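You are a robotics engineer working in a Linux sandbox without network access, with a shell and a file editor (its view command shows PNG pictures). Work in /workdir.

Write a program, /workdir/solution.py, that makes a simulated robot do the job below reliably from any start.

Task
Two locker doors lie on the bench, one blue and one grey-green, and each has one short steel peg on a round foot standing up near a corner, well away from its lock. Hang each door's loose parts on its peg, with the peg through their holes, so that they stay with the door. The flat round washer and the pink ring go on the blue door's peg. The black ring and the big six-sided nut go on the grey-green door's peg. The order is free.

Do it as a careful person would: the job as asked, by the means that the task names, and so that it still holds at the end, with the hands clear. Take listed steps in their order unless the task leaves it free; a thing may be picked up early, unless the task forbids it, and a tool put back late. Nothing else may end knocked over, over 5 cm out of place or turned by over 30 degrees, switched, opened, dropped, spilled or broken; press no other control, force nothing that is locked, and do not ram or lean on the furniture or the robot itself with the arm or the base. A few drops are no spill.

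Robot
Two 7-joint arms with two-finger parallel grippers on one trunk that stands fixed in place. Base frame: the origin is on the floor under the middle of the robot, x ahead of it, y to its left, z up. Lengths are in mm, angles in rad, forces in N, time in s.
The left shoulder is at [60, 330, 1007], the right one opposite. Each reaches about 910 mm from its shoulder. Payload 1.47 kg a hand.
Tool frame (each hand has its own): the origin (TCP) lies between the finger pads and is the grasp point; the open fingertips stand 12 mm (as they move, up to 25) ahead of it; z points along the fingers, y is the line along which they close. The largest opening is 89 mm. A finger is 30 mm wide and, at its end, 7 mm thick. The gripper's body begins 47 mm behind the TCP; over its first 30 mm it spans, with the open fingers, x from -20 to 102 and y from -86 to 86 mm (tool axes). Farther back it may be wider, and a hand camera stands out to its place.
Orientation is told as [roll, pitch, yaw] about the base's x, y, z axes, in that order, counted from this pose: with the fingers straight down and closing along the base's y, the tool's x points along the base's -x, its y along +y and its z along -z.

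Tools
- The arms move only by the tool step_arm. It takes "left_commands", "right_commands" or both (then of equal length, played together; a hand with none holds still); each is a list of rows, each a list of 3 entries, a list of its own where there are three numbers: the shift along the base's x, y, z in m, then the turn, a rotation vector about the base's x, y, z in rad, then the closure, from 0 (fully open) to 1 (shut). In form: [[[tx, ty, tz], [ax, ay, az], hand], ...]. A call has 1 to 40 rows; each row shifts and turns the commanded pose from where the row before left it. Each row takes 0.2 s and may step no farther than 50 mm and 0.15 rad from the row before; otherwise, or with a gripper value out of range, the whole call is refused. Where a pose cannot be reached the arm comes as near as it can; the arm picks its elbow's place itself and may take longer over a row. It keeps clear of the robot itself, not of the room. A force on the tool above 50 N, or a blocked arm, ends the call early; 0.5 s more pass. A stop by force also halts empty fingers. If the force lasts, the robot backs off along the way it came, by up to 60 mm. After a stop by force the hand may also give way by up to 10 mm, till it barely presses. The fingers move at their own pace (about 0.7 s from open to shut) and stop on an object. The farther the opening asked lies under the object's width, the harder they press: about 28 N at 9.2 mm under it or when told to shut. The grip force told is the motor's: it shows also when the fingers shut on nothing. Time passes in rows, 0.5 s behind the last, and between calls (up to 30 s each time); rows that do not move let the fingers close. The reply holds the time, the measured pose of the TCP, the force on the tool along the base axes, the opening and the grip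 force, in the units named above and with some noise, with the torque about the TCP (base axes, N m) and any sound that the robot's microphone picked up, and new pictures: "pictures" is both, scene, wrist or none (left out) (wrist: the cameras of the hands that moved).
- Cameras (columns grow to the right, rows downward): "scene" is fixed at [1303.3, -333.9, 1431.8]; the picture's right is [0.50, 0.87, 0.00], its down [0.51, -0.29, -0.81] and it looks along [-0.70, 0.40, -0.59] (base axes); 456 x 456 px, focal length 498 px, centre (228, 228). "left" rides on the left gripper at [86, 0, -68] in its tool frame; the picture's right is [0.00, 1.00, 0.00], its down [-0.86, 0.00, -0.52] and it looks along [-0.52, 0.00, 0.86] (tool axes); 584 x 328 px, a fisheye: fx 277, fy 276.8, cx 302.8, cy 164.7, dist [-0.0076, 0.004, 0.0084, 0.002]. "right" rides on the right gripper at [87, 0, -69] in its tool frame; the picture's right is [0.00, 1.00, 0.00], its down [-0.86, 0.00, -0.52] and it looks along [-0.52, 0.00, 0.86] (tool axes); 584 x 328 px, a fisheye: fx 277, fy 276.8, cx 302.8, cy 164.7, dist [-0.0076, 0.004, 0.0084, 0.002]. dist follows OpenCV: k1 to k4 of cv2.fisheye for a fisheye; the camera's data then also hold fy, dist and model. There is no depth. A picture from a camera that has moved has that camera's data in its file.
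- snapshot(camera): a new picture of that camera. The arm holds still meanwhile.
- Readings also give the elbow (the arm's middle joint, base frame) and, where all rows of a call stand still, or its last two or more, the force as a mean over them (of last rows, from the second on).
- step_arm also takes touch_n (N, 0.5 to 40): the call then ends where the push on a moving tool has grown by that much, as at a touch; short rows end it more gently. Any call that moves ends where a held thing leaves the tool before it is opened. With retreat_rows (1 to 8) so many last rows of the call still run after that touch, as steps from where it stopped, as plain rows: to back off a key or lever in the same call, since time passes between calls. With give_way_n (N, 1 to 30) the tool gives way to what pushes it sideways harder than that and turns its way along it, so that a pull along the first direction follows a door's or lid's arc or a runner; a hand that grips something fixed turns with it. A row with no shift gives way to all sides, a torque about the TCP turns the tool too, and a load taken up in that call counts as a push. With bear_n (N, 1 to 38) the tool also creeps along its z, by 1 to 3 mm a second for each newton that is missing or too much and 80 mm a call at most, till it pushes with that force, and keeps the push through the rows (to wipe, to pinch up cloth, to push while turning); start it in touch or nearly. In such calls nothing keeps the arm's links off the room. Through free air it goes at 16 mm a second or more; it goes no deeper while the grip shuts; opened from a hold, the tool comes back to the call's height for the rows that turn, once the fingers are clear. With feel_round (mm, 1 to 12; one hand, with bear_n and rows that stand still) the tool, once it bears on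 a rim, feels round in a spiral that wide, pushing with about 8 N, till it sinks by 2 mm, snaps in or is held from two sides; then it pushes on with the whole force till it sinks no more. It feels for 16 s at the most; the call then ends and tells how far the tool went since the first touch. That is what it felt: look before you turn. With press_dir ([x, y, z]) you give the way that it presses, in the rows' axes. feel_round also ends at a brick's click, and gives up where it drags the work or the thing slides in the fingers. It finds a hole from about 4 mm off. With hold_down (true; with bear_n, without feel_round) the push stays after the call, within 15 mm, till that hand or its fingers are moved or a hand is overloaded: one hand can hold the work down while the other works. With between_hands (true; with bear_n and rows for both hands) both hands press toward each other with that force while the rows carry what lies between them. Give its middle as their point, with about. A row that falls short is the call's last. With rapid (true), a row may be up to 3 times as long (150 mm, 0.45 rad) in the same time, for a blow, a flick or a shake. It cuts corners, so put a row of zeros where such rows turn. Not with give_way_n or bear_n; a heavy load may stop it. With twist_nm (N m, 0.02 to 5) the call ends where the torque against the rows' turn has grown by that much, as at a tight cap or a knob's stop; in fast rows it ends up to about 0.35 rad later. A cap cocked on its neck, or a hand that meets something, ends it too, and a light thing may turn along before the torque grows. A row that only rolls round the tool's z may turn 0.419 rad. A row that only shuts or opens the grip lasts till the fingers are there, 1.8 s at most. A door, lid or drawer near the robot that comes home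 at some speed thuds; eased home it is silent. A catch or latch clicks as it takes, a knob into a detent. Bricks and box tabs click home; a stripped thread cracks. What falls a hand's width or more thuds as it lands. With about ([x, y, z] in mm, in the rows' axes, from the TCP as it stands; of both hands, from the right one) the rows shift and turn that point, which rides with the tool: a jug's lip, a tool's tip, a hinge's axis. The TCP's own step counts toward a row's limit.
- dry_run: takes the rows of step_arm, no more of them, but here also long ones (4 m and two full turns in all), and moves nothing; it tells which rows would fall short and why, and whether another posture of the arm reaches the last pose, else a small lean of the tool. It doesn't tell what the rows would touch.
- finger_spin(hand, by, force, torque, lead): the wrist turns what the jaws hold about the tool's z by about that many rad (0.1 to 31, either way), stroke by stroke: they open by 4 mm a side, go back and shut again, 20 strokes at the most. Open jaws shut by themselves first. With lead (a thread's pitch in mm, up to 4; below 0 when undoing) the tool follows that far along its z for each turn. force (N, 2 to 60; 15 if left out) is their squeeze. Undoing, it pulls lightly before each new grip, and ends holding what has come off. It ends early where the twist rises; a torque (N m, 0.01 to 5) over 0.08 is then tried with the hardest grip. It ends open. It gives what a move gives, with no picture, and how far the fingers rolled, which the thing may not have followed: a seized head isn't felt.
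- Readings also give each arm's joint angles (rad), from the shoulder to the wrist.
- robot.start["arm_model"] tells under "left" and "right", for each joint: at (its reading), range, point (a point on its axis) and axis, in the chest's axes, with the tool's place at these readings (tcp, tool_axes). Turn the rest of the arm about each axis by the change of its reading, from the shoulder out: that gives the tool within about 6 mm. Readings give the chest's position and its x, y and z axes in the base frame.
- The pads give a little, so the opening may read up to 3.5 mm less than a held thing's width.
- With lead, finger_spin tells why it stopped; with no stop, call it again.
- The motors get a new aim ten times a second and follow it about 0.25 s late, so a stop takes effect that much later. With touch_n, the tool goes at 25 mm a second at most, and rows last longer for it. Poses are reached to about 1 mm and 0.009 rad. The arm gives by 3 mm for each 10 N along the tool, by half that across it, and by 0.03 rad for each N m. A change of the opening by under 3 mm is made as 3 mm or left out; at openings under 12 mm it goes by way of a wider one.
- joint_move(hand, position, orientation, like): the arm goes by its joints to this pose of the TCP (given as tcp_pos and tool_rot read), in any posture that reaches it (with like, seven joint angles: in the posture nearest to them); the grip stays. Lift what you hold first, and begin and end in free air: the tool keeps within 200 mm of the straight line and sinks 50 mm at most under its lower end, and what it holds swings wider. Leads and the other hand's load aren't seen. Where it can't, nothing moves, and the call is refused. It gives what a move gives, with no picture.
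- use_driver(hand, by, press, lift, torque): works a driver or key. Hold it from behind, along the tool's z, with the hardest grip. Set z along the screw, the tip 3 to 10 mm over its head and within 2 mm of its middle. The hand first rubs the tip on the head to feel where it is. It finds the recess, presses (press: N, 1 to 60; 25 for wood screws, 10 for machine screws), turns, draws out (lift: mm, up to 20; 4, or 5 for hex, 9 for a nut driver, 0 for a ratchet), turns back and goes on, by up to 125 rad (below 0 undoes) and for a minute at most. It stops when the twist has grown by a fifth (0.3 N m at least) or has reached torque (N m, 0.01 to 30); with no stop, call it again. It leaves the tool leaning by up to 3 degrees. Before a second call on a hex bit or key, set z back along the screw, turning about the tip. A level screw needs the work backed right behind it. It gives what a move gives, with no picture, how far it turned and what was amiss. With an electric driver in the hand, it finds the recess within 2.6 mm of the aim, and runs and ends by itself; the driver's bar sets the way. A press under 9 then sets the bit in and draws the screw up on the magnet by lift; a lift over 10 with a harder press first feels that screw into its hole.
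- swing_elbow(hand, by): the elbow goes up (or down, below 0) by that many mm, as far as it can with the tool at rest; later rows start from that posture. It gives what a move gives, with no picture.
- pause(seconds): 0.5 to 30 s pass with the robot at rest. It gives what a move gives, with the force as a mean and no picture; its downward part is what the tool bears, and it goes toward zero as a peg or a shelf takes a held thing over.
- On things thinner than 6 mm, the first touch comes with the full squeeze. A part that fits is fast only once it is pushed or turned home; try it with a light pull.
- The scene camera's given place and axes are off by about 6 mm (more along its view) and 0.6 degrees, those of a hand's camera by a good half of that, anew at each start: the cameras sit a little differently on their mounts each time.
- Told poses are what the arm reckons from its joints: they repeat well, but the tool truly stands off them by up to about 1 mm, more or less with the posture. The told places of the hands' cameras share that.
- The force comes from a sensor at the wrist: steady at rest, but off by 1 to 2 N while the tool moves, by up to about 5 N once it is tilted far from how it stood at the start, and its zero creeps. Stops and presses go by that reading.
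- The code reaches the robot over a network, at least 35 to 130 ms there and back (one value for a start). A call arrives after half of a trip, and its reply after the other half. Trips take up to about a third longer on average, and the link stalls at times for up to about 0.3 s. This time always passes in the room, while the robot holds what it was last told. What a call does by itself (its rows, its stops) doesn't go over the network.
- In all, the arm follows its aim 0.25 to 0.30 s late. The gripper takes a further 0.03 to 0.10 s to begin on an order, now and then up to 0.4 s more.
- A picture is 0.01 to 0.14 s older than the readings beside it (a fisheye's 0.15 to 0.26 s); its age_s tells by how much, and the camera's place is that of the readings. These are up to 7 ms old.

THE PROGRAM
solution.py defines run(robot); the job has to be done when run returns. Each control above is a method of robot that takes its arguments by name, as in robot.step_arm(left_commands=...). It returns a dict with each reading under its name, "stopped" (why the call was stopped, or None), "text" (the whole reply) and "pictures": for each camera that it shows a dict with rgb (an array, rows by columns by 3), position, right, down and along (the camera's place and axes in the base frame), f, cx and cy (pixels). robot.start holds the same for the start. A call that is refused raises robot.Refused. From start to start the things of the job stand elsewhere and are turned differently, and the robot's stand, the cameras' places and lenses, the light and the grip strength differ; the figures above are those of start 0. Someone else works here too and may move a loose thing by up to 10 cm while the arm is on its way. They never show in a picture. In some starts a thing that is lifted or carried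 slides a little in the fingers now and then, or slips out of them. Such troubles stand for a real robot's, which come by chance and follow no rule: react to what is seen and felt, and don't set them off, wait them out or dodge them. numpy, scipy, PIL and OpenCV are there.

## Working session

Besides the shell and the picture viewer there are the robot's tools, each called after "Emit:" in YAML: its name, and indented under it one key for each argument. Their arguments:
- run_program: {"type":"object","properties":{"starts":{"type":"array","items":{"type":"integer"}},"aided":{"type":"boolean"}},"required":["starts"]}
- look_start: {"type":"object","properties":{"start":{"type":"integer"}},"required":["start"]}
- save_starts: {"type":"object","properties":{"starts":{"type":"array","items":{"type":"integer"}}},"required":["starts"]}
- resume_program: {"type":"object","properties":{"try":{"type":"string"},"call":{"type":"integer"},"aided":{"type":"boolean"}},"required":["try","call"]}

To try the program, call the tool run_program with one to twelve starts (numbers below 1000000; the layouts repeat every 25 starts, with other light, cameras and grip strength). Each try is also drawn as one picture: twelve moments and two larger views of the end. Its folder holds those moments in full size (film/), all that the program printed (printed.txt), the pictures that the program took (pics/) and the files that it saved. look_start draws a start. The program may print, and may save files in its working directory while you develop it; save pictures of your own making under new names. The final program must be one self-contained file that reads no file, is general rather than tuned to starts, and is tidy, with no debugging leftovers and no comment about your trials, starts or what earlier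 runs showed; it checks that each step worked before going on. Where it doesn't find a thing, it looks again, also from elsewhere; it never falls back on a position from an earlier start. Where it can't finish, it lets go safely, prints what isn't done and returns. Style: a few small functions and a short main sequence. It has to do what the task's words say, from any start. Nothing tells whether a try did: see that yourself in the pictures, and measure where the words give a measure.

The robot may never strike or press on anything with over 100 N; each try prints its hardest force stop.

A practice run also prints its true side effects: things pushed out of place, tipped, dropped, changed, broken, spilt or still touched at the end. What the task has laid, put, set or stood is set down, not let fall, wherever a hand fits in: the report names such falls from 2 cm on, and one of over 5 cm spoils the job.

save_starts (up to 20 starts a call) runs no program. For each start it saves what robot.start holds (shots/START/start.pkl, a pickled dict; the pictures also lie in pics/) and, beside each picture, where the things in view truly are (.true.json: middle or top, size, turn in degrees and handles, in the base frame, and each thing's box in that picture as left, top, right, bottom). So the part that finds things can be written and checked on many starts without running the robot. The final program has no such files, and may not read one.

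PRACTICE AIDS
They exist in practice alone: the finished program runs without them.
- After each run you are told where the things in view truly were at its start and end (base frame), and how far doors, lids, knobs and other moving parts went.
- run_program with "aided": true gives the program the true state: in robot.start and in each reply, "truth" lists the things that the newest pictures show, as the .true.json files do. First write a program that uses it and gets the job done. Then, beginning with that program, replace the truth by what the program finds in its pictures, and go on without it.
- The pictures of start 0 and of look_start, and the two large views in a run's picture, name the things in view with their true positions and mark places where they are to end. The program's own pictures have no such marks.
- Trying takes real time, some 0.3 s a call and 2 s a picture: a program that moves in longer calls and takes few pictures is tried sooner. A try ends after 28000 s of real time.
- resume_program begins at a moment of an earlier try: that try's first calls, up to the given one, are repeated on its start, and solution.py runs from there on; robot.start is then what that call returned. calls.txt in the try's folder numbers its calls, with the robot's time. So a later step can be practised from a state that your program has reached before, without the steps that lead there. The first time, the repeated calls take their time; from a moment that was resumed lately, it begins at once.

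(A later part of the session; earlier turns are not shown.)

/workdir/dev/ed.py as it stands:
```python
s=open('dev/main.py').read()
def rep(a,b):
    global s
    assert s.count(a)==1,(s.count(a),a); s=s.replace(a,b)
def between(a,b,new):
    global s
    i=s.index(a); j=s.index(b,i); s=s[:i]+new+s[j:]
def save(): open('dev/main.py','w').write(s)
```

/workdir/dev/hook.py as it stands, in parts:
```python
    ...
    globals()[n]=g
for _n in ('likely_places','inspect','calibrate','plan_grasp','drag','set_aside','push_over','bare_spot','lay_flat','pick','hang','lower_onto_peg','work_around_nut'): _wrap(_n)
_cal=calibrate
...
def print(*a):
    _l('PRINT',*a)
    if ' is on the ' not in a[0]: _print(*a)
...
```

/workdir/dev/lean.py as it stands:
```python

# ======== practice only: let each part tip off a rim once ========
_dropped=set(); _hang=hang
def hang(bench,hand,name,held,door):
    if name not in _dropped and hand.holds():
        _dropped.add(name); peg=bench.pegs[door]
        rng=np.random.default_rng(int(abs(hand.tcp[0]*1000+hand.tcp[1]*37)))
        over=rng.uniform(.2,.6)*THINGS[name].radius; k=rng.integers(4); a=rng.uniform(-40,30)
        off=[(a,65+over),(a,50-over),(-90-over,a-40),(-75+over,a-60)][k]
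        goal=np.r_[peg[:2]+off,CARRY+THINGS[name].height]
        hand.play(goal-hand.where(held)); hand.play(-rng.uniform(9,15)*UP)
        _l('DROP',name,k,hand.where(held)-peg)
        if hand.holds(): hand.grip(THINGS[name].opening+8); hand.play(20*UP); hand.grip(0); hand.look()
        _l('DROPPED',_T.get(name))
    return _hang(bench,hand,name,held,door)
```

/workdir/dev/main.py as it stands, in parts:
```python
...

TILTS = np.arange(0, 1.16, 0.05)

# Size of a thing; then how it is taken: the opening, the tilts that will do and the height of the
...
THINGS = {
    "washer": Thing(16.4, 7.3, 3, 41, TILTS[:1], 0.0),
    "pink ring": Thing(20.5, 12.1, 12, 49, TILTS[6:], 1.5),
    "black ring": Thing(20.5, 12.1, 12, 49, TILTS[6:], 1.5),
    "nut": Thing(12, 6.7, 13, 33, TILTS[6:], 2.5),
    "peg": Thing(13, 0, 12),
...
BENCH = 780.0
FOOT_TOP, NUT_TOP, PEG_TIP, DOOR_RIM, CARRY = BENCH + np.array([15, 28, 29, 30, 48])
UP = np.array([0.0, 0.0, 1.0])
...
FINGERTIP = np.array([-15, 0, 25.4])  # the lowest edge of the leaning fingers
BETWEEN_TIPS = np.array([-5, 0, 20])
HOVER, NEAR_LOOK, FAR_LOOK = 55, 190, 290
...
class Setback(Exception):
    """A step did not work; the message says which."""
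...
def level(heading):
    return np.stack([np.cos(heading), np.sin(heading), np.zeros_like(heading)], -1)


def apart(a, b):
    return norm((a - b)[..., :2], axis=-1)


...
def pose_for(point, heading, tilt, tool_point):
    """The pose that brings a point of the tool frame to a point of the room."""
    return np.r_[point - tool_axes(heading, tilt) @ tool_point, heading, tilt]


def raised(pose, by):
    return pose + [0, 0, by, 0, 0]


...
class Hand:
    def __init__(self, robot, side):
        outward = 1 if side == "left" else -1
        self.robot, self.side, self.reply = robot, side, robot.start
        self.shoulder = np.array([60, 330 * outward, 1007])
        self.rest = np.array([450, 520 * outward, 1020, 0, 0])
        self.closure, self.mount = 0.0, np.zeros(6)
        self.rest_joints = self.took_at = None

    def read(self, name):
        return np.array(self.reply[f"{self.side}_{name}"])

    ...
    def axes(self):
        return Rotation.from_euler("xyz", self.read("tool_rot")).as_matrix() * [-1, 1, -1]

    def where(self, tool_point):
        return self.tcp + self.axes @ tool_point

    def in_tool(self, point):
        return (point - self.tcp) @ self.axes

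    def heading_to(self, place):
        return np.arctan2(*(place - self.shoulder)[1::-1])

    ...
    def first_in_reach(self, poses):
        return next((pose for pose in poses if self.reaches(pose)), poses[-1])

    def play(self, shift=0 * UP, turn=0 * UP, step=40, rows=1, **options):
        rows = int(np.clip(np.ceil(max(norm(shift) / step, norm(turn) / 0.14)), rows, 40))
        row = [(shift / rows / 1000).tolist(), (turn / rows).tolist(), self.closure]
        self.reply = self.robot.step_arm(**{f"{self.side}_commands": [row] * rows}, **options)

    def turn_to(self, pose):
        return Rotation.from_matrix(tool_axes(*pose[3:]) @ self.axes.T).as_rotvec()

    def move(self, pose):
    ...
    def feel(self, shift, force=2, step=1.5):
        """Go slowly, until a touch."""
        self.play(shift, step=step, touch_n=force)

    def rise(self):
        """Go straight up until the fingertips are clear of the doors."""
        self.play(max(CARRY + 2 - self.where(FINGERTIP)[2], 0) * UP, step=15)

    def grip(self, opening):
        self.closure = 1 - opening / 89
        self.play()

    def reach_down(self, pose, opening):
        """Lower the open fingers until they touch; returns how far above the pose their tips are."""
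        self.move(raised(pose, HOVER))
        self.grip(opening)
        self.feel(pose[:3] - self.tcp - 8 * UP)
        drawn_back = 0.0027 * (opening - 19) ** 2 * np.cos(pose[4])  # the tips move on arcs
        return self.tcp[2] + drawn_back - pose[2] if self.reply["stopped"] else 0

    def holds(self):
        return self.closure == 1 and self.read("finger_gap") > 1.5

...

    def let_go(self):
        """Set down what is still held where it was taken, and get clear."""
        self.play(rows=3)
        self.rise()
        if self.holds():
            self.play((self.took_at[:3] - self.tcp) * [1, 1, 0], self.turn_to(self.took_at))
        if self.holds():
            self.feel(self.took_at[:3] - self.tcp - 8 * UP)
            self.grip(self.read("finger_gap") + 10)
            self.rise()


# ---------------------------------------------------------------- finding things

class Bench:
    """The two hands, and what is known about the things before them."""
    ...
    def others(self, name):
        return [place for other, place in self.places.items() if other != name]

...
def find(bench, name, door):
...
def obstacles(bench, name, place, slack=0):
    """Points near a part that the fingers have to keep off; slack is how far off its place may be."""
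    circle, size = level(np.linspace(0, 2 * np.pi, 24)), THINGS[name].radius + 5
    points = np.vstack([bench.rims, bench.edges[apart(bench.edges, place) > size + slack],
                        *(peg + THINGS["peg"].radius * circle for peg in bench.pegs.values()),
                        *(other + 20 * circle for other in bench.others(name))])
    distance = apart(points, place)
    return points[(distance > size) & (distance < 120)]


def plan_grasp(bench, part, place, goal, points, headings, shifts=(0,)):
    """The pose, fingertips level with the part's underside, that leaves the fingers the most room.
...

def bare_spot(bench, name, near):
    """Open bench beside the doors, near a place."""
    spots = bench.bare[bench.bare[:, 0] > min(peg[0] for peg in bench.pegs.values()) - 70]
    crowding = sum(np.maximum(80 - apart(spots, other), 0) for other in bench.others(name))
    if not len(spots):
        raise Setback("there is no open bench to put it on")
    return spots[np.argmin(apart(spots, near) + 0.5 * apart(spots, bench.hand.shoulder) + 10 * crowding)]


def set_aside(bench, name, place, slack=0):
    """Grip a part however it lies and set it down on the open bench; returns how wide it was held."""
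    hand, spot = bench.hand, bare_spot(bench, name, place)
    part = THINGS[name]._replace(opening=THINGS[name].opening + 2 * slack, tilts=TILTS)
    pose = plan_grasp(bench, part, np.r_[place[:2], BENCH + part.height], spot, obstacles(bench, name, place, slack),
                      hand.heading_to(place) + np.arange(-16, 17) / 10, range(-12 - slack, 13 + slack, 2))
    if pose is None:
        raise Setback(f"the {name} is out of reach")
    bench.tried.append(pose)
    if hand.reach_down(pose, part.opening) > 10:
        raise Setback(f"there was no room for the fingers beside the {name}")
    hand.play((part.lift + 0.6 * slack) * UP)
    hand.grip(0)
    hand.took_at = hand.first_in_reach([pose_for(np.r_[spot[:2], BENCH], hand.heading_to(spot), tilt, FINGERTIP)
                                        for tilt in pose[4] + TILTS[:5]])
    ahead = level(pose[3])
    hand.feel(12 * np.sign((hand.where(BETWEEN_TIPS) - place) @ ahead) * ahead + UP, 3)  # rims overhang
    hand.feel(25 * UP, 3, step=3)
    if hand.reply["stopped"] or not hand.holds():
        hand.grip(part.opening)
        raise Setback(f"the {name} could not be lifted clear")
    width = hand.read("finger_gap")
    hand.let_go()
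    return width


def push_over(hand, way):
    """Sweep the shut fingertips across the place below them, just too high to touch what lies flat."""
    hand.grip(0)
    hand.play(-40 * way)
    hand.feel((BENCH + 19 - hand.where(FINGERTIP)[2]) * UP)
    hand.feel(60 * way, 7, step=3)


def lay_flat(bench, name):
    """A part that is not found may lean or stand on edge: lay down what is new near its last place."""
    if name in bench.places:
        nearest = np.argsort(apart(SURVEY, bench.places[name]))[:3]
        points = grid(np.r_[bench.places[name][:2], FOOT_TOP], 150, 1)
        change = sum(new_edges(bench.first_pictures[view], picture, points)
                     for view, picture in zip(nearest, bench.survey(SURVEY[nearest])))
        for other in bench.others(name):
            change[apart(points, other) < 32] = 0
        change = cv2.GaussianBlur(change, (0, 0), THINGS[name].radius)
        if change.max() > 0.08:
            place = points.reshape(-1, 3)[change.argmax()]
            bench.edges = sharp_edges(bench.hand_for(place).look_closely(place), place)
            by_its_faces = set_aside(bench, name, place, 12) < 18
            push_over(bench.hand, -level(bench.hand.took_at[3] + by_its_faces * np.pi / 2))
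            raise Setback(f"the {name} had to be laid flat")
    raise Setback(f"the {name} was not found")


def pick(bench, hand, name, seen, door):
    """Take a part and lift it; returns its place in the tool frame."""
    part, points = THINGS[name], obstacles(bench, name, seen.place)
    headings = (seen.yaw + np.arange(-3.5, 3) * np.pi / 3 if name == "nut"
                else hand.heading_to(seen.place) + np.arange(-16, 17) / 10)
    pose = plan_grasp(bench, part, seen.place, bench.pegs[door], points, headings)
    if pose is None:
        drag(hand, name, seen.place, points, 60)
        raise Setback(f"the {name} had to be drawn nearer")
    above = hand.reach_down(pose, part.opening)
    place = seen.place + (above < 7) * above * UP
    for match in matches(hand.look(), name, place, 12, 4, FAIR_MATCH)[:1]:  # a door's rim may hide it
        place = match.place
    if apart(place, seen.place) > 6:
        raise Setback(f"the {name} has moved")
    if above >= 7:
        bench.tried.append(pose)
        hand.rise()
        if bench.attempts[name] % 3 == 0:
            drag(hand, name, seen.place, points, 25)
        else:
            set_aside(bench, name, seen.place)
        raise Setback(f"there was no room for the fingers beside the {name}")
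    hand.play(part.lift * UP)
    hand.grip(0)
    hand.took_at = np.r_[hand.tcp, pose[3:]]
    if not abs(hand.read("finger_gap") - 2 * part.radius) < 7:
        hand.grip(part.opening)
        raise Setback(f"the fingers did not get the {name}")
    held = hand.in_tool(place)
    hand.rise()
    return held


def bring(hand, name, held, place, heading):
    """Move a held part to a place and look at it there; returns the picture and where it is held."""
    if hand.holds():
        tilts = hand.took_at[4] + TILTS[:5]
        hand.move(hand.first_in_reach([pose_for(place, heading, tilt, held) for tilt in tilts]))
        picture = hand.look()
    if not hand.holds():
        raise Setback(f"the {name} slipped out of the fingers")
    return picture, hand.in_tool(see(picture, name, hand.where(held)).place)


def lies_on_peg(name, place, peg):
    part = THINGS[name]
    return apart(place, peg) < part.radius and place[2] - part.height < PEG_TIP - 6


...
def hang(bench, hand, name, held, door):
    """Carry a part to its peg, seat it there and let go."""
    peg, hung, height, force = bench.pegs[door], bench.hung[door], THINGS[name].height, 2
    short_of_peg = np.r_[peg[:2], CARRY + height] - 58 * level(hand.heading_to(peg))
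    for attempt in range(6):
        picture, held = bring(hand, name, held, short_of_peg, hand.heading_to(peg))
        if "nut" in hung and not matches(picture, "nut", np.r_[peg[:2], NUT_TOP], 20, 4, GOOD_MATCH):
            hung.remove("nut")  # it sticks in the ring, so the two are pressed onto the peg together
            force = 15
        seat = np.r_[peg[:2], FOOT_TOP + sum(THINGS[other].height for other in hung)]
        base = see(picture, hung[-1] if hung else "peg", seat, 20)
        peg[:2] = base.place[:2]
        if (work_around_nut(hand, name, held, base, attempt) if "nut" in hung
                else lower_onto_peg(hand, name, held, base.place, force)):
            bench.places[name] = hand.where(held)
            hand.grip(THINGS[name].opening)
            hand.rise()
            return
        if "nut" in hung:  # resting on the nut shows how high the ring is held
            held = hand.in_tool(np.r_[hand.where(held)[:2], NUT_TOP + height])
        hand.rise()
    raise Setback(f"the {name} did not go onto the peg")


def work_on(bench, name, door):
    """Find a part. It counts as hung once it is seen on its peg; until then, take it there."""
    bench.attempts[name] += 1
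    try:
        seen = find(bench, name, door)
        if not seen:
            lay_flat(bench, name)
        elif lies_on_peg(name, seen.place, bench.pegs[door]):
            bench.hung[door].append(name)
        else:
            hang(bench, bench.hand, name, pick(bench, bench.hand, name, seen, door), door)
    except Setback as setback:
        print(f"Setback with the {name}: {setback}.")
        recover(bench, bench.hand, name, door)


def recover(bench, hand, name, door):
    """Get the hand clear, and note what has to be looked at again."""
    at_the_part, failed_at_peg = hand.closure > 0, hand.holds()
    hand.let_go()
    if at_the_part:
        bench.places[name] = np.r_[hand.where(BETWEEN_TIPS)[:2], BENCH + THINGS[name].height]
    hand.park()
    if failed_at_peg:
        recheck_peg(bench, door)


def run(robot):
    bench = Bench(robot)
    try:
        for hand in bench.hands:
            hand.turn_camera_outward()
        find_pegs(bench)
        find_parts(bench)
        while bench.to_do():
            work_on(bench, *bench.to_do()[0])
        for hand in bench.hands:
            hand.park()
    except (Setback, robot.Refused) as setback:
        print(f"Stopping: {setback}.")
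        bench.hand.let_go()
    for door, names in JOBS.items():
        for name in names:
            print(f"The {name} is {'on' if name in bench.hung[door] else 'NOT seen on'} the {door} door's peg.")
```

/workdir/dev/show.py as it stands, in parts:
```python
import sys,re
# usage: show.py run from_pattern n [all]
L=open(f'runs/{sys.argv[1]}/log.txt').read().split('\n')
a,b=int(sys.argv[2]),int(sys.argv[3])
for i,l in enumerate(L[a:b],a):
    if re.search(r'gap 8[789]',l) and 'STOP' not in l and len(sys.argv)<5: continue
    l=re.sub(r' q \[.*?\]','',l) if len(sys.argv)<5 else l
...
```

```bash
cd /workdir; python3 - <<'E'
import sys; sys.path.insert(0,'dev')
from ed import *
rep('''        self.closure, self.mount = 0.0, np.zeros(6)
        self.rest_joints = self.took_at = None
''','''        self.rest_joints, self.mount = None, np.zeros(6)
        self.closure, self.tilt = 0.0, 0.0  # the tilt at which a held part is to be set down
''')
rep('''        self.move(raised(pose, HOVER))
        self.grip(opening)
''','''        self.tilt = pose[4]
        self.move(raised(pose, HOVER))
        self.grip(opening)
''')
between('''
    def let_go(self):''','''

# ---------------------------------------------------------------- finding things''','')
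rep('''                        *(other + 20 * circle for other in bench.others(name))])''',
'''                        *(at + (THINGS[other].radius + 2) * circle
                          for other, at in bench.places.items() if other != name)])''')
between('def bare_spot','def lay_flat','''def bare_spot(bench, near):
    """A point at carrying height over open bench beside the doors, near a place."""
    spots, front = bench.bare, min(peg[0] for peg in bench.pegs.values()) - 70
    flaws = np.maximum([front - spots[:, 0]] + [80 - apart(spots, place) for place in bench.places.values()], 0)
    cost = apart(spots, near) + 0.5 * apart(spots, bench.hand.shoulder) + 10 * flaws.sum(0)
    return np.r_[spots[cost.argmin(), :2], CARRY]


def lift(bench, hand):
    """Lift a gripped part, first away from any rim, which may overhang it; tells if there was one."""
    tips = hand.where(BETWEEN_TIPS)
    rim = bench.rims[apart(bench.rims, tips) < 28]
    hand.play(3 * UP)
    if len(rim):
        hand.feel(12 * level(heading_of(tips - rim.mean(0))), 3)
    hand.feel(25 * UP, 4, step=3)
    if hand.reply["stopped"] or not hand.holds():
        hand.loosen()
        raise Setback("it did not come up with the fingers")
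    hand.rise()
    return len(rim) > 0


def let_go(bench):
    """Get the hand clear, and set down on the open bench what it still holds."""
    hand = bench.hand
    hand.play(rows=3)
    hand.rise()
    if hand.holds():
        spot = bare_spot(bench, hand.tcp)
        by_its_faces = hand.read("finger_gap") < 18  # then it is turned, to be taken by its rim next
        heading = hand.heading_to(spot) + by_its_faces * np.pi / 2
        pose = hand.first_in_reach([pose_for(spot, heading, tilt, FINGERTIP) for tilt in hand.tilt + TILTS[:5]])
        hand.play(pose[:3] - hand.tcp, hand.turn_to(pose))
    if hand.holds():
        hand.feel((BENCH - CARRY - 8) * UP)
        hand.loosen()
        hand.rise()


def set_aside(bench, name, place, slack=0):
    """Grip a part however it lies, and lay it on the open bench."""
    hand, part = bench.hand, THINGS[name]._replace(opening=THINGS[name].opening + 2 * slack, tilts=TILTS)
    pose = plan_grasp(bench, part, np.r_[place[:2], BENCH + part.height], bare_spot(bench, place),
                      obstacles(bench, name, place, slack), hand.heading_to(place) + HEADINGS,
                      range(-12 - slack, 13 + slack, 2))
    if pose is None:
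        raise Setback("it is out of reach")
    bench.tried.append(pose)
    if hand.reach_down(pose, part.opening) > 10:
        raise Setback("there was no room for the fingers")
    hand.play((part.lift + 0.6 * slack) * UP)
    hand.grip(0)
    at_rim = lift(bench, hand)
    if slack and not at_rim and hand.read("finger_gap") > 18:  # with nothing to lean on, it stood on edge
        hand.tilt += 0.8
    let_go(bench)


''')
rep('''            by_its_faces = set_aside(bench, name, place, 12) < 18
            push_over(bench.hand, -level(bench.hand.took_at[3] + by_its_faces * np.pi / 2))
''','''            set_aside(bench, name, place, 12)
''')
rep('''    headings = (seen.yaw + np.arange(-3.5, 3) * np.pi / 3 if name == "nut"
                else hand.heading_to(seen.place) + np.arange(-16, 17) / 10)
''','''    headings = seen.yaw + np.arange(-3.5, 3) * np.pi / 3 if name == "nut" else hand.heading_to(seen.place) + HEADINGS
''')
rep('''TILTS = np.arange(0, 1.16, 0.05)
''','''TILTS, HEADINGS = np.arange(0, 1.16, 0.05), np.arange(-16, 17) / 10
''')
rep('''    hand.took_at = np.r_[hand.tcp, pose[3:]]
''','')
rep('''    held = hand.in_tool(place)
    hand.rise()
    return held
''','''    held = hand.in_tool(place)
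    lift(bench, hand)
    if seen.place[2] - part.height > BENCH + 6.5:
        let_go(bench)
        raise Setback("it lay on something and may be held askew")
    return held
''')
rep('''        tilts = hand.took_at[4] + TILTS[:5]
        hand.move(hand.first_in_reach([pose_for(place, heading, tilt, held) for tilt in tilts]))
''','''        hand.move(hand.first_in_reach([pose_for(place, heading, tilt, held) for tilt in hand.tilt + TILTS[:5]]))
''')
rep('''    def reach_down(''','''    def loosen(self):
        self.grip(self.read("finger_gap") + 10)

    def reach_down(''')
rep('''def apart(a, b):''','''def heading_of(way):
    return np.arctan2(way[1], way[0])


def apart(a, b):''')
rep('np.arctan2(*(place - self.shoulder)[1::-1])','heading_of(place - self.shoulder)')
between('def work_on','def recover','''def work_on(bench, name, door):
    """Find a part. It counts as hung once it is seen on its peg; until then, take it there."""
    try:
        seen = find(bench, name, door)
        if seen and lies_on_peg(name, seen.place, bench.pegs[door]):
            bench.hung[door].append(name)
            return
        if seen:
            hang(bench, bench.hand, name, pick(bench, bench.hand, name, seen, door), door)
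        else:
            lay_flat(bench, name)
    except Setback as setback:
        print(f"Setback with the {name}: {setback}.")
        recover(bench, bench.hand, name, door)
    bench.attempts[name] += 1


''')
rep('''    hand.let_go()
    if at_the_part:''','''    let_go(bench)
    if at_the_part:''')
rep('bench.hand.let_go()','let_go(bench)')
for a,b in (('f"the {name} had to be laid flat"','"it had to be laid flat"'),('f"the {name} was not found"','"it was not found"'),('f"the {name} had to be drawn nearer"','"it had to be drawn nearer"'),('f"the {name} has moved"','"it has moved"'),('f"there was no room for the fingers beside the {name}"','"there was no room for the fingers"'),('f"the fingers did not get the {name}"','"the fingers did not get it"'),('f"the {name} slipped out of the fingers"','"it slipped out of the fingers"'),('f"the {name} did not go onto the peg"','"it did not go onto the peg"')): rep(a,b)
rep('bench.attempts[name] % 3 == 0','bench.attempts[name] % 3 == 2')
save()
E
sed -i "s/'set_aside','push_over','bare_spot'/'set_aside','lift','let_go','bare_spot'/" dev/hook.py
python3 - <<'E'
s=open('/workdir/dev/lean.py').read()
s=s.replace("k=rng.integers(4)","k=rng.integers(4); k=3 if k==2 and peg[0]<650 else k")
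s=s.replace("        hand.play(goal-hand.where(held))","        hand.play(goal-hand.where(held))")
open('/workdir/dev/lean.py','w').write(s)
E
grep -n "took_at" dev/*.py | grep -v main_v; sed -n '/^class Hand/,/^class Bench/p' dev/main.py | tail -32; cat dev/main.py dev/hook.py dev/lean.py > solution.py; python3 -c "import solution"
```

```text
dev/exp1.py:64:            _print('ring gap',hand.read('finger_gap'),hand.took_at,held,TS(name))
dev/exp1.py:67:            blocked.append(hand.took_at[3]); raise Setback('corners')
dev/exp1.py:69:    peg=bench.pegs[door]; heading,tilt=hand.heading_to(peg),hand.took_at[4]
dev/exp2.py:35:        held=grab(bench,hand,name,door,name!='nut'); tilt=hand.took_at[4]; _print(name,'gap',hand.read('finger_gap'))
dev/exp3.py:7:    name='black ring'; held=grab(bench,hand,name,door,grip_off); tilt=hand.took_at[4]; h0=hand.heading_to(peg)
    def look_at(self, place, height, sideways=0, swing=0, least_tilt=0.3):
        heading, self.closure = self.heading_to(place) + swing, 0.0
        eye = place + height * UP + sideways * level(heading + np.pi / 2)
        self.move(self.first_in_reach([
            pose_for(eye - height * np.tan(tilt - CAMERA_LEAN) * level(heading), heading, tilt, CAMERA)
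            for tilt in TILTS[TILTS >= least_tilt]]))
        return self.look()

    def look_closely(self, place):
        return [self.look_at(place, NEAR_LOOK, sideways) for sideways in (-45, 45)]

    def turn_camera_outward(self):
        """Go to rest and make the half turn of the wrist, the way round that its range allows."""
        last_axis = self.robot.start["arm_model"][self.side]["axis"][-1]
        way = np.sign(self.read("joint angles")[-1] * last_axis[2])
        for heading in (np.pi, np.pi / 2, 0):
            self.move(np.r_[self.rest[:3], way * heading, 0])
        self.rest_joints = self.read("joint angles").tolist()

    def park(self):
        """Go to rest, in the posture that the arm first had there."""
        if norm(self.tcp - self.rest[:3]) > 20:
            self.play(max(self.rest[2] - 30 - self.tcp[2], 0) * UP)
            with suppress(self.robot.Refused):
                self.reply = self.robot.joint_move(hand=self.side, position=self.rest[:3].tolist(),
                                                   orientation=[0, 0, np.pi], like=self.rest_joints)
            self.move(self.rest)


# ---------------------------------------------------------------- finding things

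class Bench:
```

```bash
cd /workdir; python3 - <<'E'
import sys; sys.path.insert(0,'dev')
from ed import *
rep('''        by_its_faces = hand.read("finger_gap") < 18  # then it is turned, to be taken by its rim next
        heading = hand.heading_to(spot) + by_its_faces * np.pi / 2
''','''        heading = hand.heading_to(spot)
        if hand.read("finger_gap") < 18:  # held by its faces: turn it, to take it by its rim next
            heading += np.copysign(np.pi / 2, heading_of(hand.axes[:, 0]) - heading)
''')
save()
E
cat dev/main.py dev/hook.py dev/lean.py > solution.py; python3 -c "import solution"
cat > dev/sum.sh <<'E'
for r in "$@"; do echo == $r; grep -n "^DROPPED\|^PRINT\|^SET_ASIDE \(SET\|->\)\|^DRAG [a-z]" runs/$r/log.txt | grep -v "is on the" | sed -E "s/'size.*'yaw'/yaw/; s/, / /g; s/PRINT Setback with//; s/'//g; s/there was no room.*/no room/; s/foot_top.*//; s/\.0//g" | cut -c1-110 ; done
E
```

```text
(no output)
```

Emit:
run_program:
  starts: [27,44,55]
  aided: true

```text
start 27: the program ran to its end; ended at 2665 s after 1440 calls; force stops 0; side effects: black ring on the floor; picture: runs/019_start27/film.png
truly, at the start (base frame, mm): washer middle [532.0, 281.0, 781.0], turned 55.0 degrees; blue locker door's stay stud middle [655.0, 145.0, 796.0], turned -90.0 degrees; handle ring middle [655.0, -182.0, 786.0], turned 6.0 degrees; black handle ring middle [897.0, -198.0, 786.0], turned 122.0 degrees; teal locker door's stay stud middle [655.0, -325.0, 796.0], turned -90.0 degrees; big nut middle [686.0, -129.0, 786.0], turned -2.0 degrees; near latch rod of the blue locker door middle [657.0, -13.0, 793.0], slid to 0.0 (shut 0.0, open 16.0); slotted screw middle [695.0, -455.0, 822.0], turned 90.0 degrees; near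 latch rod of the teal locker door middle [657.0, -483.0, 793.0], slid to 0.0 (shut 0.0, open 16.0); middle bench drawer middle [640.0, -190.0, 650.0], slid to 0.0 (shut 0.0, open 328.0); left bench drawer middle [641.0, 303.0, 650.0], slid to 0.0 (shut 0.0, open 328.0); blue locker door middle [795.0, 60.0, 795.0], turned -90.0 degrees; latch spindle of the blue locker door middle [795.0, 15.0, 809.0], turned to 0.0 degrees (shut 0.0, open 60.0)
truly, at the end (base frame, mm): blue locker door's stay stud middle [655.0, 145.0, 796.0], turned -90.0 degrees; handle ring middle [655.0, 144.0, 804.0], turned 30.0 degrees; black handle ring middle [269.0, -854.0, 6.0], turned 24.0 degrees; teal locker door's stay stud middle [655.0, -325.0, 796.0], turned -90.0 degrees; big nut middle [655.0, -325.0, 801.0], turned 0.0 degrees; near latch rod of the teal locker door middle [657.0, -483.0, 793.0], slid to -0.0 (shut 0.0, open 16.0); slotted screw middle [695.0, -455.0, 822.0], turned 90.0 degrees; lock cover middle [795.0, -455.0, 804.0], turned -90.0 degrees; teal locker door middle [795.0, -410.0, 795.0], turned -90.0 degrees; right bench drawer middle [640.0, -684.0, 650.0], slid to 0.0 (shut 0.0, open 328.0)
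truly, parts that move: near latch rod of the blue locker door slides from 0 (shut) to 16 (open) mm: 0 at the start, 0 to 0 on the way, 0 at the end; near latch rod of the teal locker door slides from 0 (shut) to 16 (open) mm: 0 at the start, 0 to 0 on the way, -0 at the end; middle bench drawer slides from 0 (shut) to 328 (open) mm: 0 at the start, 0 to 0 on the way, 0 at the end; left bench drawer slides from 0 (shut) to 328 (open) mm: 0 at the start, 0 to 0 on the way, 0 at the end; latch spindle of the blue locker door turns from 0 (shut) to 60 (open) degrees: 0 at the start, 0 to 0 on the way, 0 at the end; right bench drawer slides from 0 (shut) to 328 (open) mm: 0 at the start, 0 to 0 on the way, 0 at the end; far latch rod of the teal locker door slides from 0 (shut) to 16 (open) mm: 0 at the start, 0 to 0 on the way, -0 at the end; far latch rod of the blue locker door slides from 0 (shut) to 16 (open) mm: -0 at the start, -0 to -0 on the way, 0 at the end
Setback with the washer: the fingers did not get it.
Setback with the washer: it slipped out of the fingers.
Setback with the washer: there was no room for the fingers.
Setback with the washer: there was no room for the fingers.
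Setback with the washer: the washer is not where it was expected.
Setback with the washer: it had to be laid flat.
Setback with the washer: it did not come up with the fingers.
Setback with the pink ring: it slipped out of the fingers.
Setback with the pink ring: it slipped out of the fingers.
Setback with the nut: it slipped out of the fingers.
Setback with the nut: it slipped out of the fingers.
Setback with the black ring: it slipped out of the fingers.
Setback with the black ring: it had to be laid flat.
Setback with the black ring: it was not found.
Setback with the black ring: it was not found.
Setback with the black ring: it was not found.
Setback with the black ring: it was not found.
Setback with the black ring: it was not found.
Setback with the black ring: it was not found.
Setback with the black ring: it was not found.
Setback with the black ring: it was not found.
Setback with the black ring: it was not found.
Setback with the black ring: it was not found.
Setback with the black ring: it was not found.
Setback with the black ring: it was not found.
Setback with the black ring: it was not found.
Setback with the black ring: it was not found.
The black ring is NOT seen on the grey-green door's peg.
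TRUE washer [0, 0] z795 t0 | pink ring [0, -1] z798 t0 | nut [0, 0] z795 t0 | black ring [-386, -529] z0 t0

start 44: the program ran to its end; ended at 4265 s after 2246 calls; force stops 0; side effects: pink ring tipped; black ring tipped; pink ring on the floor; pink ring was dropped, not set down; picture: runs/019_start44/film.png
truly, at the start (base frame, mm): washer middle [646.0, 394.0, 781.0], turned 101.0 degrees; blue locker door's stay stud middle [665.0, 145.0, 796.0], turned -90.0 degrees; handle ring middle [758.0, -170.0, 786.0], turned 56.0 degrees; black handle ring middle [913.0, -171.0, 786.0], turned -59.0 degrees; teal locker door's stay stud middle [665.0, -325.0, 796.0], turned -90.0 degrees; big nut middle [639.0, -161.0, 786.0], turned 101.0 degrees; near latch rod of the blue locker door middle [667.0, -13.0, 793.0], slid to 0.0 (shut 0.0, open 16.0); latch spindle of the blue locker door middle [805.0, 15.0, 809.0], turned to 0.0 degrees (shut 0.0, open 60.0); blue locker door middle [805.0, 60.0, 795.0], turned -90.0 degrees
truly, at the end (base frame, mm): washer middle [665.0, 143.0, 796.0], turned -175.0 degrees; blue locker door's stay stud middle [665.0, 145.0, 796.0], turned -90.0 degrees; handle ring middle [554.0, 740.0, 18.0], turned 75.0 degrees; black handle ring middle [599.0, -252.0, 798.0], turned -175.0 degrees; teal locker door's stay stud middle [665.0, -325.0, 796.0], turned -90.0 degrees; big nut middle [665.0, -326.0, 801.0], turned 60.0 degrees; near latch rod of the teal locker door middle [667.0, -483.0, 793.0], slid to 0.0 (shut 0.0, open 16.0); slotted screw middle [705.0, -455.0, 822.0], turned 90.0 degrees; lock cover middle [805.0, -455.0, 804.0], turned -90.0 degrees; teal locker door middle [805.0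, -410.0, 795.0], turned -90.0 degrees
truly, parts that move: near latch rod of the blue locker door slides from 0 (shut) to 16 (open) mm: 0 at the start, 0 to 0 on the way, 0 at the end; latch spindle of the blue locker door turns from 0 (shut) to 60 (open) degrees: 0 at the start, 0 to 0 on the way, 0 at the end; near latch rod of the teal locker door slides from 0 (shut) to 16 (open) mm: 0 at the start, 0 to 0 on the way, 0 at the end; far latch rod of the teal locker door slides from 0 (shut) to 16 (open) mm: 0 at the start, 0 to 0 on the way, 0 at the end; middle bench drawer slides from 0 (shut) to 328 (open) mm: 0 at the start, 0 to 0 on the way, 0 at the end; right bench drawer slides from 0 (shut) to 328 (open) mm: 0 at the start, 0 to 0 on the way, 0 at the end; far latch rod of the blue locker door slides from 0 (shut) to 16 (open) mm: -0 at the start, -0 to -0 on the way, 0 at the end; left bench drawer slides from 0 (shut) to 328 (open) mm: 0 at the start, 0 to 0 on the way, 0 at the end
Setback with the washer: it slipped out of the fingers.
Setback with the washer: it had to be laid flat.
Setback with the pink ring: it slipped out of the fingers.
Setback with the pink ring: it was not found.
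Setback with the pink ring: it was not found.
Setback with the pink ring: it was not found.
Setback with the pink ring: it was not found.
Setback with the pink ring: it was not found.
Setback with the pink ring: it was not found.
Setback with the pink ring: it was not found.
Setback with the pink ring: it was not found.
Setback with the pink ring: it was not found.
Setback with the pink ring: it was not found.
Setback with the pink ring: it was not found.
Setback with the pink ring: it was not found.
Setback with the pink ring: it was not found.
Setback with the pink ring: it was not found.
Setback with the pink ring: it was not found.
Setback with the nut: it slipped out of the fingers.
Setback with the nut: it had to be laid flat.
Setback with the nut: it had to be laid flat.
Setback with the black ring: it slipped out of the fingers.
Setback with the black ring: it was not found.
Setback with the black ring: it did not come up with the fingers.
Setback with the black ring: it did not come up with the fingers.
Setback with the black ring: it was not found.
Setback with the black ring: it was not found.
Setback with the black ring: it was not found.
Setback with the black ring: it was not found.
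Setback with the black ring: it was not found.
Setback with the black ring: it was not found.
Setback with the black ring: it was not found.
Setback with the black ring: it did not come up with the fingers.
Setback with the black ring: it was not found.
Setback with the black ring: it was not found.
Setback with the black ring: it was not found.
Setback with the black ring: it was not found.
The pink ring is NOT seen on the blue door's peg.
The black ring is NOT seen on the grey-green door's peg.
TRUE washer [0, -2] z795 t0 | pink ring [-111, 595] z-9 t90 | nut [0, -1] z795 t0 | black ring [-66, 73] z771 t90

start 55: the program ran to its end; ended at 702 s after 375 calls; force stops 0; side effects: pink ring tipped; big nut tipped; picture: runs/019_start55/film.png
truly, at the start (base frame, mm): washer middle [710.0, 529.0, 781.0], turned 172.0 degrees; blue locker door's stay stud middle [620.0, 184.0, 796.0], turned -90.0 degrees; handle ring middle [548.0, -88.0, 786.0], turned 84.0 degrees; black handle ring middle [766.0, -102.0, 786.0], turned 127.0 degrees; teal locker door's stay stud middle [620.0, -286.0, 796.0], turned -90.0 degrees; big nut middle [596.0, -142.0, 786.0], turned -3.0 degrees; near latch rod of the blue locker door middle [622.0, 26.0, 793.0], slid to 0.0 (shut 0.0, open 16.0); near latch rod of the teal locker door middle [622.0, -444.0, 793.0], slid to 0.0 (shut 0.0, open 16.0); middle bench drawer middle [640.0, -190.0, 650.0], slid to 0.0 (shut 0.0, open 328.0); latch spindle of the blue locker door middle [760.0, 54.0, 809.0], turned to 0.0 degrees (shut 0.0, open 60.0); blue locker door middle [760.0, 99.0, 795.0], turned -90.0 degrees; teal locker door middle [760.0, -371.0, 795.0], turned -90.0 degrees
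truly, at the end (base frame, mm): washer middle [620.0, 183.0, 796.0], turned -95.0 degrees; blue locker door's stay stud middle [620.0, 184.0, 796.0], turned -90.0 degrees; handle ring middle [619.0, 183.0, 804.0], turned -46.0 degrees; black handle ring middle [621.0, -285.0, 801.0], turned 123.0 degrees; teal locker door's stay stud middle [620.0, -286.0, 796.0], turned -90.0 degrees; big nut middle [621.0, -285.0, 801.0], turned -117.0 degrees; near latch rod of the teal locker door middle [622.0, -444.0, 793.0], slid to 0.0 (shut 0.0, open 16.0); slotted screw middle [660.0, -416.0, 822.0], turned 90.0 degrees; lock cover middle [760.0, -416.0, 804.0], turned -90.0 degrees; teal locker door middle [760.0, -371.0, 795.0], turned -90.0 degrees; right bench drawer middle [640.0, -684.0, 650.0], slid to 0.0 (shut 0.0, open 328.0)
truly, parts that move: near latch rod of the blue locker door slides from 0 (shut) to 16 (open) mm: 0 at the start, 0 to 0 on the way, 0 at the end; near latch rod of the teal locker door slides from 0 (shut) to 16 (open) mm: 0 at the start, 0 to 0 on the way, 0 at the end; middle bench drawer slides from 0 (shut) to 328 (open) mm: 0 at the start, 0 to 0 on the way, 0 at the end; latch spindle of the blue locker door turns from 0 (shut) to 60 (open) degrees: 0 at the start, 0 to 0 on the way, 0 at the end; right bench drawer slides from 0 (shut) to 328 (open) mm: 0 at the start, 0 to 0 on the way, 0 at the end; far latch rod of the teal locker door slides from 0 (shut) to 16 (open) mm: 0 at the start, 0 to 0 on the way, 0 at the end; far latch rod of the blue locker door slides from 0 (shut) to 16 (open) mm: -0 at the start, -0 to -0 on the way, 0 at the end; left bench drawer slides from 0 (shut) to 328 (open) mm: 0 at the start, 0 to 0 on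 the way, 0 at the end
Setback with the washer: it slipped out of the fingers.
Setback with the pink ring: it slipped out of the fingers.
Setback with the pink ring: it had to be laid flat.
Setback with the nut: it slipped out of the fingers.
Setback with the black ring: it slipped out of the fingers.
TRUE washer [0, -1] z795 t180 | pink ring [-1, -1] z798 t180 | nut [1, 1] z795 t180 | black ring [1, 1] z795 t0
```

```bash
cd /workdir; bash dev/sum.sh 019_start27 019_start44 019_start55 | uniq -f1 -c | cut -c4-
```

```text
   1 == 019_start27
   1 158: the washer: the fingers did not get it.
   1 213:DROPPED {name: washer centre: [588 85 784] yaw: 61 tilt: 0 
   1 216: the washer: it slipped out of the fingers.
   1 241:DRAG washer [587.91 83.69 7865]
   1 248: the washer: no room
   1 311:SET_ASIDE -> None
   1 313: the washer: no room
   1 375: the washer: the washer is not where it was expected.
   1 513:SET_ASIDE -> None
   1 515: the washer: it had to be laid flat.
   1 547: the washer: it did not come up with the fingers.
   1 636:DROPPED {name: handle ring centre: [640 79 789] yaw: 13 tilt: 0 
   2 639: the pink ring: it slipped out of the fingers.
   1 794: the nut: it slipped out of the fingers.
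   1 829:DROPPED {name: big nut centre: [658 -221 786] yaw: -7 tilt: 0 
   1 832: the nut: it slipped out of the fingers.
   1 938:DROPPED {name: black handle ring centre: [545 -362 798] yaw: 78 tilt: 90 
   1 941: the black ring: it slipped out of the fingers.
   1 1035:SET_ASIDE -> None
   1 1037: the black ring: it had to be laid flat.
  14 1104: the black ring: it was not found.
   1 1978:PRINT The black ring is NOT seen on the grey-green doors peg.
   1 == 019_start44
   1 169:DROPPED {name: washer centre: [694 185 797] yaw: 135 tilt: 64 
   1 172: the washer: it slipped out of the fingers.
   1 282:SET_ASIDE -> None
   1 284: the washer: it had to be laid flat.
   1 377:DROPPED {name: handle ring centre: [554 740 18] yaw: 75 tilt: 90 
   1 380: the pink ring: it slipped out of the fingers.
  15 448: the pink ring: it was not found.
   1 1397:DROPPED {name: big nut centre: [669 -253 792] yaw: 179 tilt: 90 
   1 1400: the nut: it slipped out of the fingers.
   1 1495:SET_ASIDE -> None
   1 1497: the nut: it had to be laid flat.
   1 1585:SET_ASIDE -> None
   1 1587: the nut: it had to be laid flat.
   1 1678:DROPPED {name: black handle ring centre: [611 -251 798] yaw: -173 tilt: 90 
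   1 1681: the black ring: it slipped out of the fingers.
   1 1754: the black ring: it was not found.
   1 1846:SET_ASIDE SETBACK it did not come up with the fingers
   1 1848: the black ring: it did not come up with the fingers.
   1 1939:SET_ASIDE SETBACK it did not come up with the fingers
   1 1941: the black ring: it did not come up with the fingers.
   7 2008: the black ring: it was not found.
   1 2512:SET_ASIDE SETBACK it did not come up with the fingers
   1 2514: the black ring: it did not come up with the fingers.
   4 2581: the black ring: it was not found.
   1 2802:PRINT The pink ring is NOT seen on the blue doors peg.
   1 2804:PRINT The black ring is NOT seen on the grey-green doors peg.
   1 == 019_start55
   1 139:DROPPED {name: washer centre: [640 274 781] yaw: -173 tilt: 180 
   1 142: the washer: it slipped out of the fingers.
   1 248:DROPPED {name: handle ring centre: [606 276 798] yaw: -172 tilt: 90 
   1 251: the pink ring: it slipped out of the fingers.
   1 345:SET_ASIDE -> None
   1 347: the pink ring: it had to be laid flat.
   1 440:DROPPED {name: big nut centre: [583 -377 789] yaw: -156 tilt: 180 
   1 443: the nut: it slipped out of the fingers.
   1 549:DROPPED {name: black handle ring centre: [561 -337 789] yaw: 146 tilt: 0 
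   1 552: the black ring: it slipped out of the fingers.
```

```bash
cd /workdir; python3 dev/show.py 019_start27 1014 1050 | cut -c1-160; echo; python3 dev/show.py 019_start27 355 384 | cut -c1-160; python3 dev/show.py 019_start27 492 516 | cut -c1-160; python3 dev/show.py 019_start27 533 548 | cut -c1-160
```

```text
1015  1164.9 r tcp [539.2 -364.9 860.4] rot [0.0 0.0 -3.11] gap 72.7 F [0.5 0.3 0.2] 
1016  1173.7 r tcp [539.2 -364.6 797.7] rot [0.0 0.0 -3.11] gap 72.7 F [0.6 0.5 0.9] STOP row 40 
1017  1174.5 r tcp [539.1 -365.2 806.7] rot [0.0 0.01 -3.11] gap 72.7 F [0.4 0.6 0.0] 
1018  1176.2 r tcp [539.2 -365.6 806.7] rot [0.0 0.01 -3.11] gap 42.1 F [0.6 0.4 0.3] bla(545,-365,771 y79 t90)
1019 LIFT
1020  1177.0 r tcp [539.1 -365.1 809.7] rot [0.0 0.01 -3.11] gap 42.1 F [0.5 0.5 0.3] bla(545,-365,774 y79 t90)
1021  1179.5 r tcp [539.4 -364.5 835.0] rot [0.0 0.01 -3.11] gap 42.1 F [0.6 0.4 0.1] bla(545,-364,800 y79 t90)
1022  1180.5 r tcp [539.6 -364.4 855.4] rot [0.0 0.01 -3.11] gap 42.1 F [0.5 0.2 0.1] bla(545,-364,820 y79 t90)
1023 LIFT -> False
1024 LET_GO
1025  1181.7 r tcp [539.4 -364.8 855.1] rot [0.0 0.01 -3.11] gap 42.1 F [0.6 0.7 0.2] bla(545,-365,820 y79 t90)
1026  1182.5 r tcp [539.5 -364.8 855.2] rot [0.0 0.01 -3.11] gap 42.1 F [0.6 0.4 0.3] bla(545,-365,820 y79 t90)
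1027 BARE_SPOT [539.5 -364.8 855.2]
1028 BARE_SPOT -> [583.33 -199.0 828.0]
1029  1184.9 r tcp [575.6 -200.7 857.1] rot [0.0 0.8 -2.9] gap 14.0 F [0.9 1.9 1.0] STOP row 6 the held thing left the tool; the commanded pose is now the measu
1030  1192.6 r tcp [575.9 -201.3 807.7] rot [0.0 0.79 -2.9] gap 0.0 F [0.9 2.1 1.8] STOP row 36 
1031  1193.7 r tcp [576.0 -201.5 808.2] rot [0.0 0.8 -2.9] gap 9.7 F [1.3 0.9 2.9] 
1032  1195.0 r tcp [575.8 -200.5 858.2] rot [0.0 0.79 -2.9] gap 10.1 F [0.9 1.9 1.2] 
1033 LET_GO -> None
1034 SET_ASIDE -> None
1035 LAY_FLAT SETBACK it had to be laid flat
1036 PRINT Setback with the black ring: it had to be laid flat.
1037 LET_GO
1038  1196.3 r tcp [575.8 -200.7 858.1] rot [0.0 0.79 -2.9] gap 10.1 F [1.1 2.0 1.2] 
1039  1197.1 r tcp [575.8 -200.7 858.1] rot [0.0 0.79 -2.9] gap 10.1 F [1.1 1.8 1.3] 
1040 LET_GO -> None
1041  1199.3 r tcp [575.5 -200.9 990.2] rot [0.0 0.79 -2.9] gap 10.1 F [1.3 1.7 1.0] 
1042  1203.0 r tcp [449.7 -519.1 1020.5] rot [0.0 -0.0 -3.14] gap 10.1 F [0.7 0.7 0.3] 
1043 INSPECT black ring [586.25 -198.13 792.0]
1048  see 192 black ring FAILED around [586.25 -198.13 792.0] [269.0 -854.0 6.0]
1049 INSPECT SETBACK the black ring is not where it was expected

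355  429.2 l tcp [616.5 136.3 835.8] rot [0.0 0.0 2.9] gap 30.2 F [0.4 0.4 0.5] was(616,136,810 y-171 t0)
356  430.2 l tcp [616.7 135.9 854.8] rot [0.0 0.0 2.9] gap 30.2 F [0.5 0.0 0.4] was(616,136,830 y-171 t0)
357 LIFT -> False
358 PICK -> [0.52 0.05 22.0]
359 HANG washer [0.52 0.05 22.0] blue
360  431.2 l tcp [597.6 161.0 853.4] rot [0.0 -0.0 2.84] gap 30.2 F [0.2 0.9 1.2] was(597,161,828 y-175 t0)
361  432.6 l tcp [597.8 161.0 853.2] rot [0.0 -0.0 2.84] gap 30.2 F [0.6 0.7 0.6] PIC70 was(597,161,828 y-175 t0)
362  see 70 washer 0.65 [597.49 159.31 831.2] d [-0.75 -1.5 0.0] ERR [0.5 -1.7 0.2] tilt 0
363  see 70 peg 0.93 [654.54 143.57 795.0] d [0.5 0.25 0.0] ERR [-0.5 -1.4 0.0] tilt 0
364 LOWER_ONTO_PEG washer [0.25 1.7 22.0] [654.54 143.57 795.0]
365  433.7 l tcp [655.5 144.9 853.1] rot [0.0 0.0 2.83] gap 30.2 F [0.5 0.3 0.1] was(655,145,828 y-175 t0)
366  435.1 l tcp [655.1 145.3 852.6] rot [0.0 0.0 2.83] gap 30.2 F [0.4 0.3 0.4] PIC71 was(655,146,827 y-175 t0)
367  see 71 washer 0.74 [654.61 143.34 830.6] d [-0.25 -0.25 0.0] ERR [-0.4 -2.7 0.6] tilt 0
368  436.4 l tcp [655.2 145.4 845.5] rot [0.0 0.0 2.83] gap 0.0 F [0.4 0.3 0.8] STOP row 2 the held thing left the tool; the commanded pose is now the measured 
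369  439.1 l tcp [655.8 145.8 833.6] rot [0.0 0.0 2.83] gap 0.0 F [0.1 0.4 1.1] STOP row 10 was(657,165,780 y-166 t32)
370  440.4 l tcp [655.9 145.8 833.6] rot [0.0 0.0 2.83] gap 0.0 F [0.3 0.3 1.2] PIC72 was(657,165,780 y-166 t32)
371  see 72 washer FAILED around [655.41 143.84 811.6] [657.0 165.0 792.0]
372 LOWER_ONTO_PEG SETBACK the washer is not where it was expected
373 HANG SETBACK the washer is not where it was expected
374 PRINT Setback with the washer: the washer is not where it was expected.
375 LET_GO
376  441.7 l tcp [655.9 145.8 833.6] rot [0.0 0.0 2.83] gap 0.0 F [0.6 0.5 1.1] was(657,165,780 y-166 t32)
377  442.7 l tcp [654.4 145.4 855.4] rot [0.0 0.0 2.83] gap 0.0 F [0.6 -0.1 0.4] 
378 LET_GO -> None
379  444.3 l tcp [655.1 145.7 990.9] rot [0.0 0.0 2.83] gap 0.0 F [-0.4 0.1 0.7] 
380  448.4 l tcp [449.0 521.7 1020.3] rot [0.0 -0.0 -3.14] gap 0.0 F [0.4 0.0 0.7] 
381 INSPECT washer [649.68 146.86 783.0]
492  615.2 l tcp [654.2 168.6 860.3] rot [-0.0 -0.0 1.58] gap 64.8 F [0.5 0.0 0.7] 
493  623.4 l tcp [654.8 169.2 803.3] rot [-0.0 -0.0 1.58] gap 64.8 F [0.7 0.0 0.9] STOP row 38 
494  624.2 l tcp [654.3 169.5 810.0] rot [-0.0 -0.0 1.58] gap 64.8 F [0.7 0.1 0.9] 
495  625.4 l tcp [654.5 169.5 810.3] rot [-0.0 -0.0 1.58] gap 30.2 F [0.7 -0.1 0.5] was(654,164,780 y-164 t31)
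496 LIFT
497  626.2 l tcp [654.0 169.4 813.7] rot [-0.0 -0.0 1.58] gap 30.2 F [0.5 0.2 -0.1] was(654,164,783 y-164 t31)
498  627.6 l tcp [654.5 167.9 813.1] rot [-0.0 -0.0 1.58] gap 30.2 F [1.1 0.8 0.3] STOP row 4 was(654,163,783 y-164 t31)
499  630.0 l tcp [654.2 167.5 838.7] rot [-0.0 -0.0 1.58] gap 30.2 F [0.8 0.1 0.4] was(654,163,808 y-164 t31)
500  631.0 l tcp [654.3 167.4 855.8] rot [-0.0 -0.0 1.58] gap 30.2 F [0.5 0.0 0.4] was(654,163,825 y-164 t31)
501 LIFT -> True
502 LET_GO
503  632.2 l tcp [654.4 167.4 855.7] rot [-0.0 -0.0 1.58] gap 30.2 F [0.5 0.0 0.5] was(654,163,825 y-164 t31)
504  633.0 l tcp [654.4 167.3 855.7] rot [-0.0 -0.0 1.58] gap 30.2 F [0.8 0.0 0.4] was(654,163,825 y-164 t31)
505 BARE_SPOT [654.4 167.3 855.7]
506 BARE_SPOT -> [595.33 269.0 828.0]
507  635.8 l tcp [610.4 267.2 853.4] rot [0.0 0.0 3.02] gap 30.2 F [0.7 0.0 0.4] was(615,267,823 y-81 t31)
508  643.0 l tcp [610.2 267.5 806.8] rot [0.0 0.0 3.03] gap 30.2 F [0.7 0.0 0.7] STOP row 33 was(615,267,776 y-81 t31)
509  644.0 l tcp [610.1 267.5 806.8] rot [0.0 0.0 3.03] gap 40.3 F [0.6 0.0 0.4] was(617,267,780 y-76 t0)
510  645.4 l tcp [610.5 267.8 855.7] rot [0.0 0.0 3.03] gap 40.3 F [0.4 0.3 0.9] 
511 LET_GO -> None
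512 SET_ASIDE -> None
513 LAY_FLAT SETBACK it had to be laid flat
514 PRINT Setback with the washer: it had to be laid flat.
515 LET_GO
533 PLAN_GRASP -> [616.74 265.35 804.98 -0.12 0.0]
535  662.0 l tcp [616.7 265.2 860.1] rot [0.0 -0.0 3.03] gap 41.0 F [0.7 0.0 0.5] 
536  669.9 l tcp [617.1 265.3 804.5] rot [0.0 -0.0 3.03] gap 41.0 F [0.2 0.0 1.0] STOP row 37 was(617,267,780 y-76 t0)
537  671.3 l tcp [617.1 265.3 804.6] rot [0.0 -0.0 3.03] gap 41.0 F [0.5 0.0 0.7] PIC110 was(617,267,780 y-76 t0)
538  672.2 l tcp [617.1 265.3 804.6] rot [0.0 -0.0 3.03] gap 41.0 F [0.3 0.0 0.8] was(617,267,780 y-76 t0)
539  673.2 l tcp [617.6 265.3 805.2] rot [0.0 -0.0 3.03] gap 30.2 F [1.1 0.1 2.4] was(617,265,780 y-74 t0)
540 LIFT
541  674.0 l tcp [616.7 265.0 807.2] rot [0.0 -0.0 3.03] gap 30.2 F [0.7 -0.2 0.2] was(617,265,782 y-74 t0)
542  675.9 l tcp [617.2 265.6 828.1] rot [0.0 -0.0 3.03] gap 0.0 F [0.0 0.4 0.6] STOP row 8 the held thing left the tool; the commanded pose is now the measured
543  676.9 l tcp [617.0 265.6 827.9] rot [0.0 -0.0 3.03] gap 10.1 F [0.2 0.0 0.4] was(617,267,780 y-79 t0)
544 LIFT SETBACK it did not come up with the fingers
545 PICK SETBACK it did not come up with the fingers
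546 PRINT Setback with the washer: it did not come up with the fingers.
547 LET_GO
```

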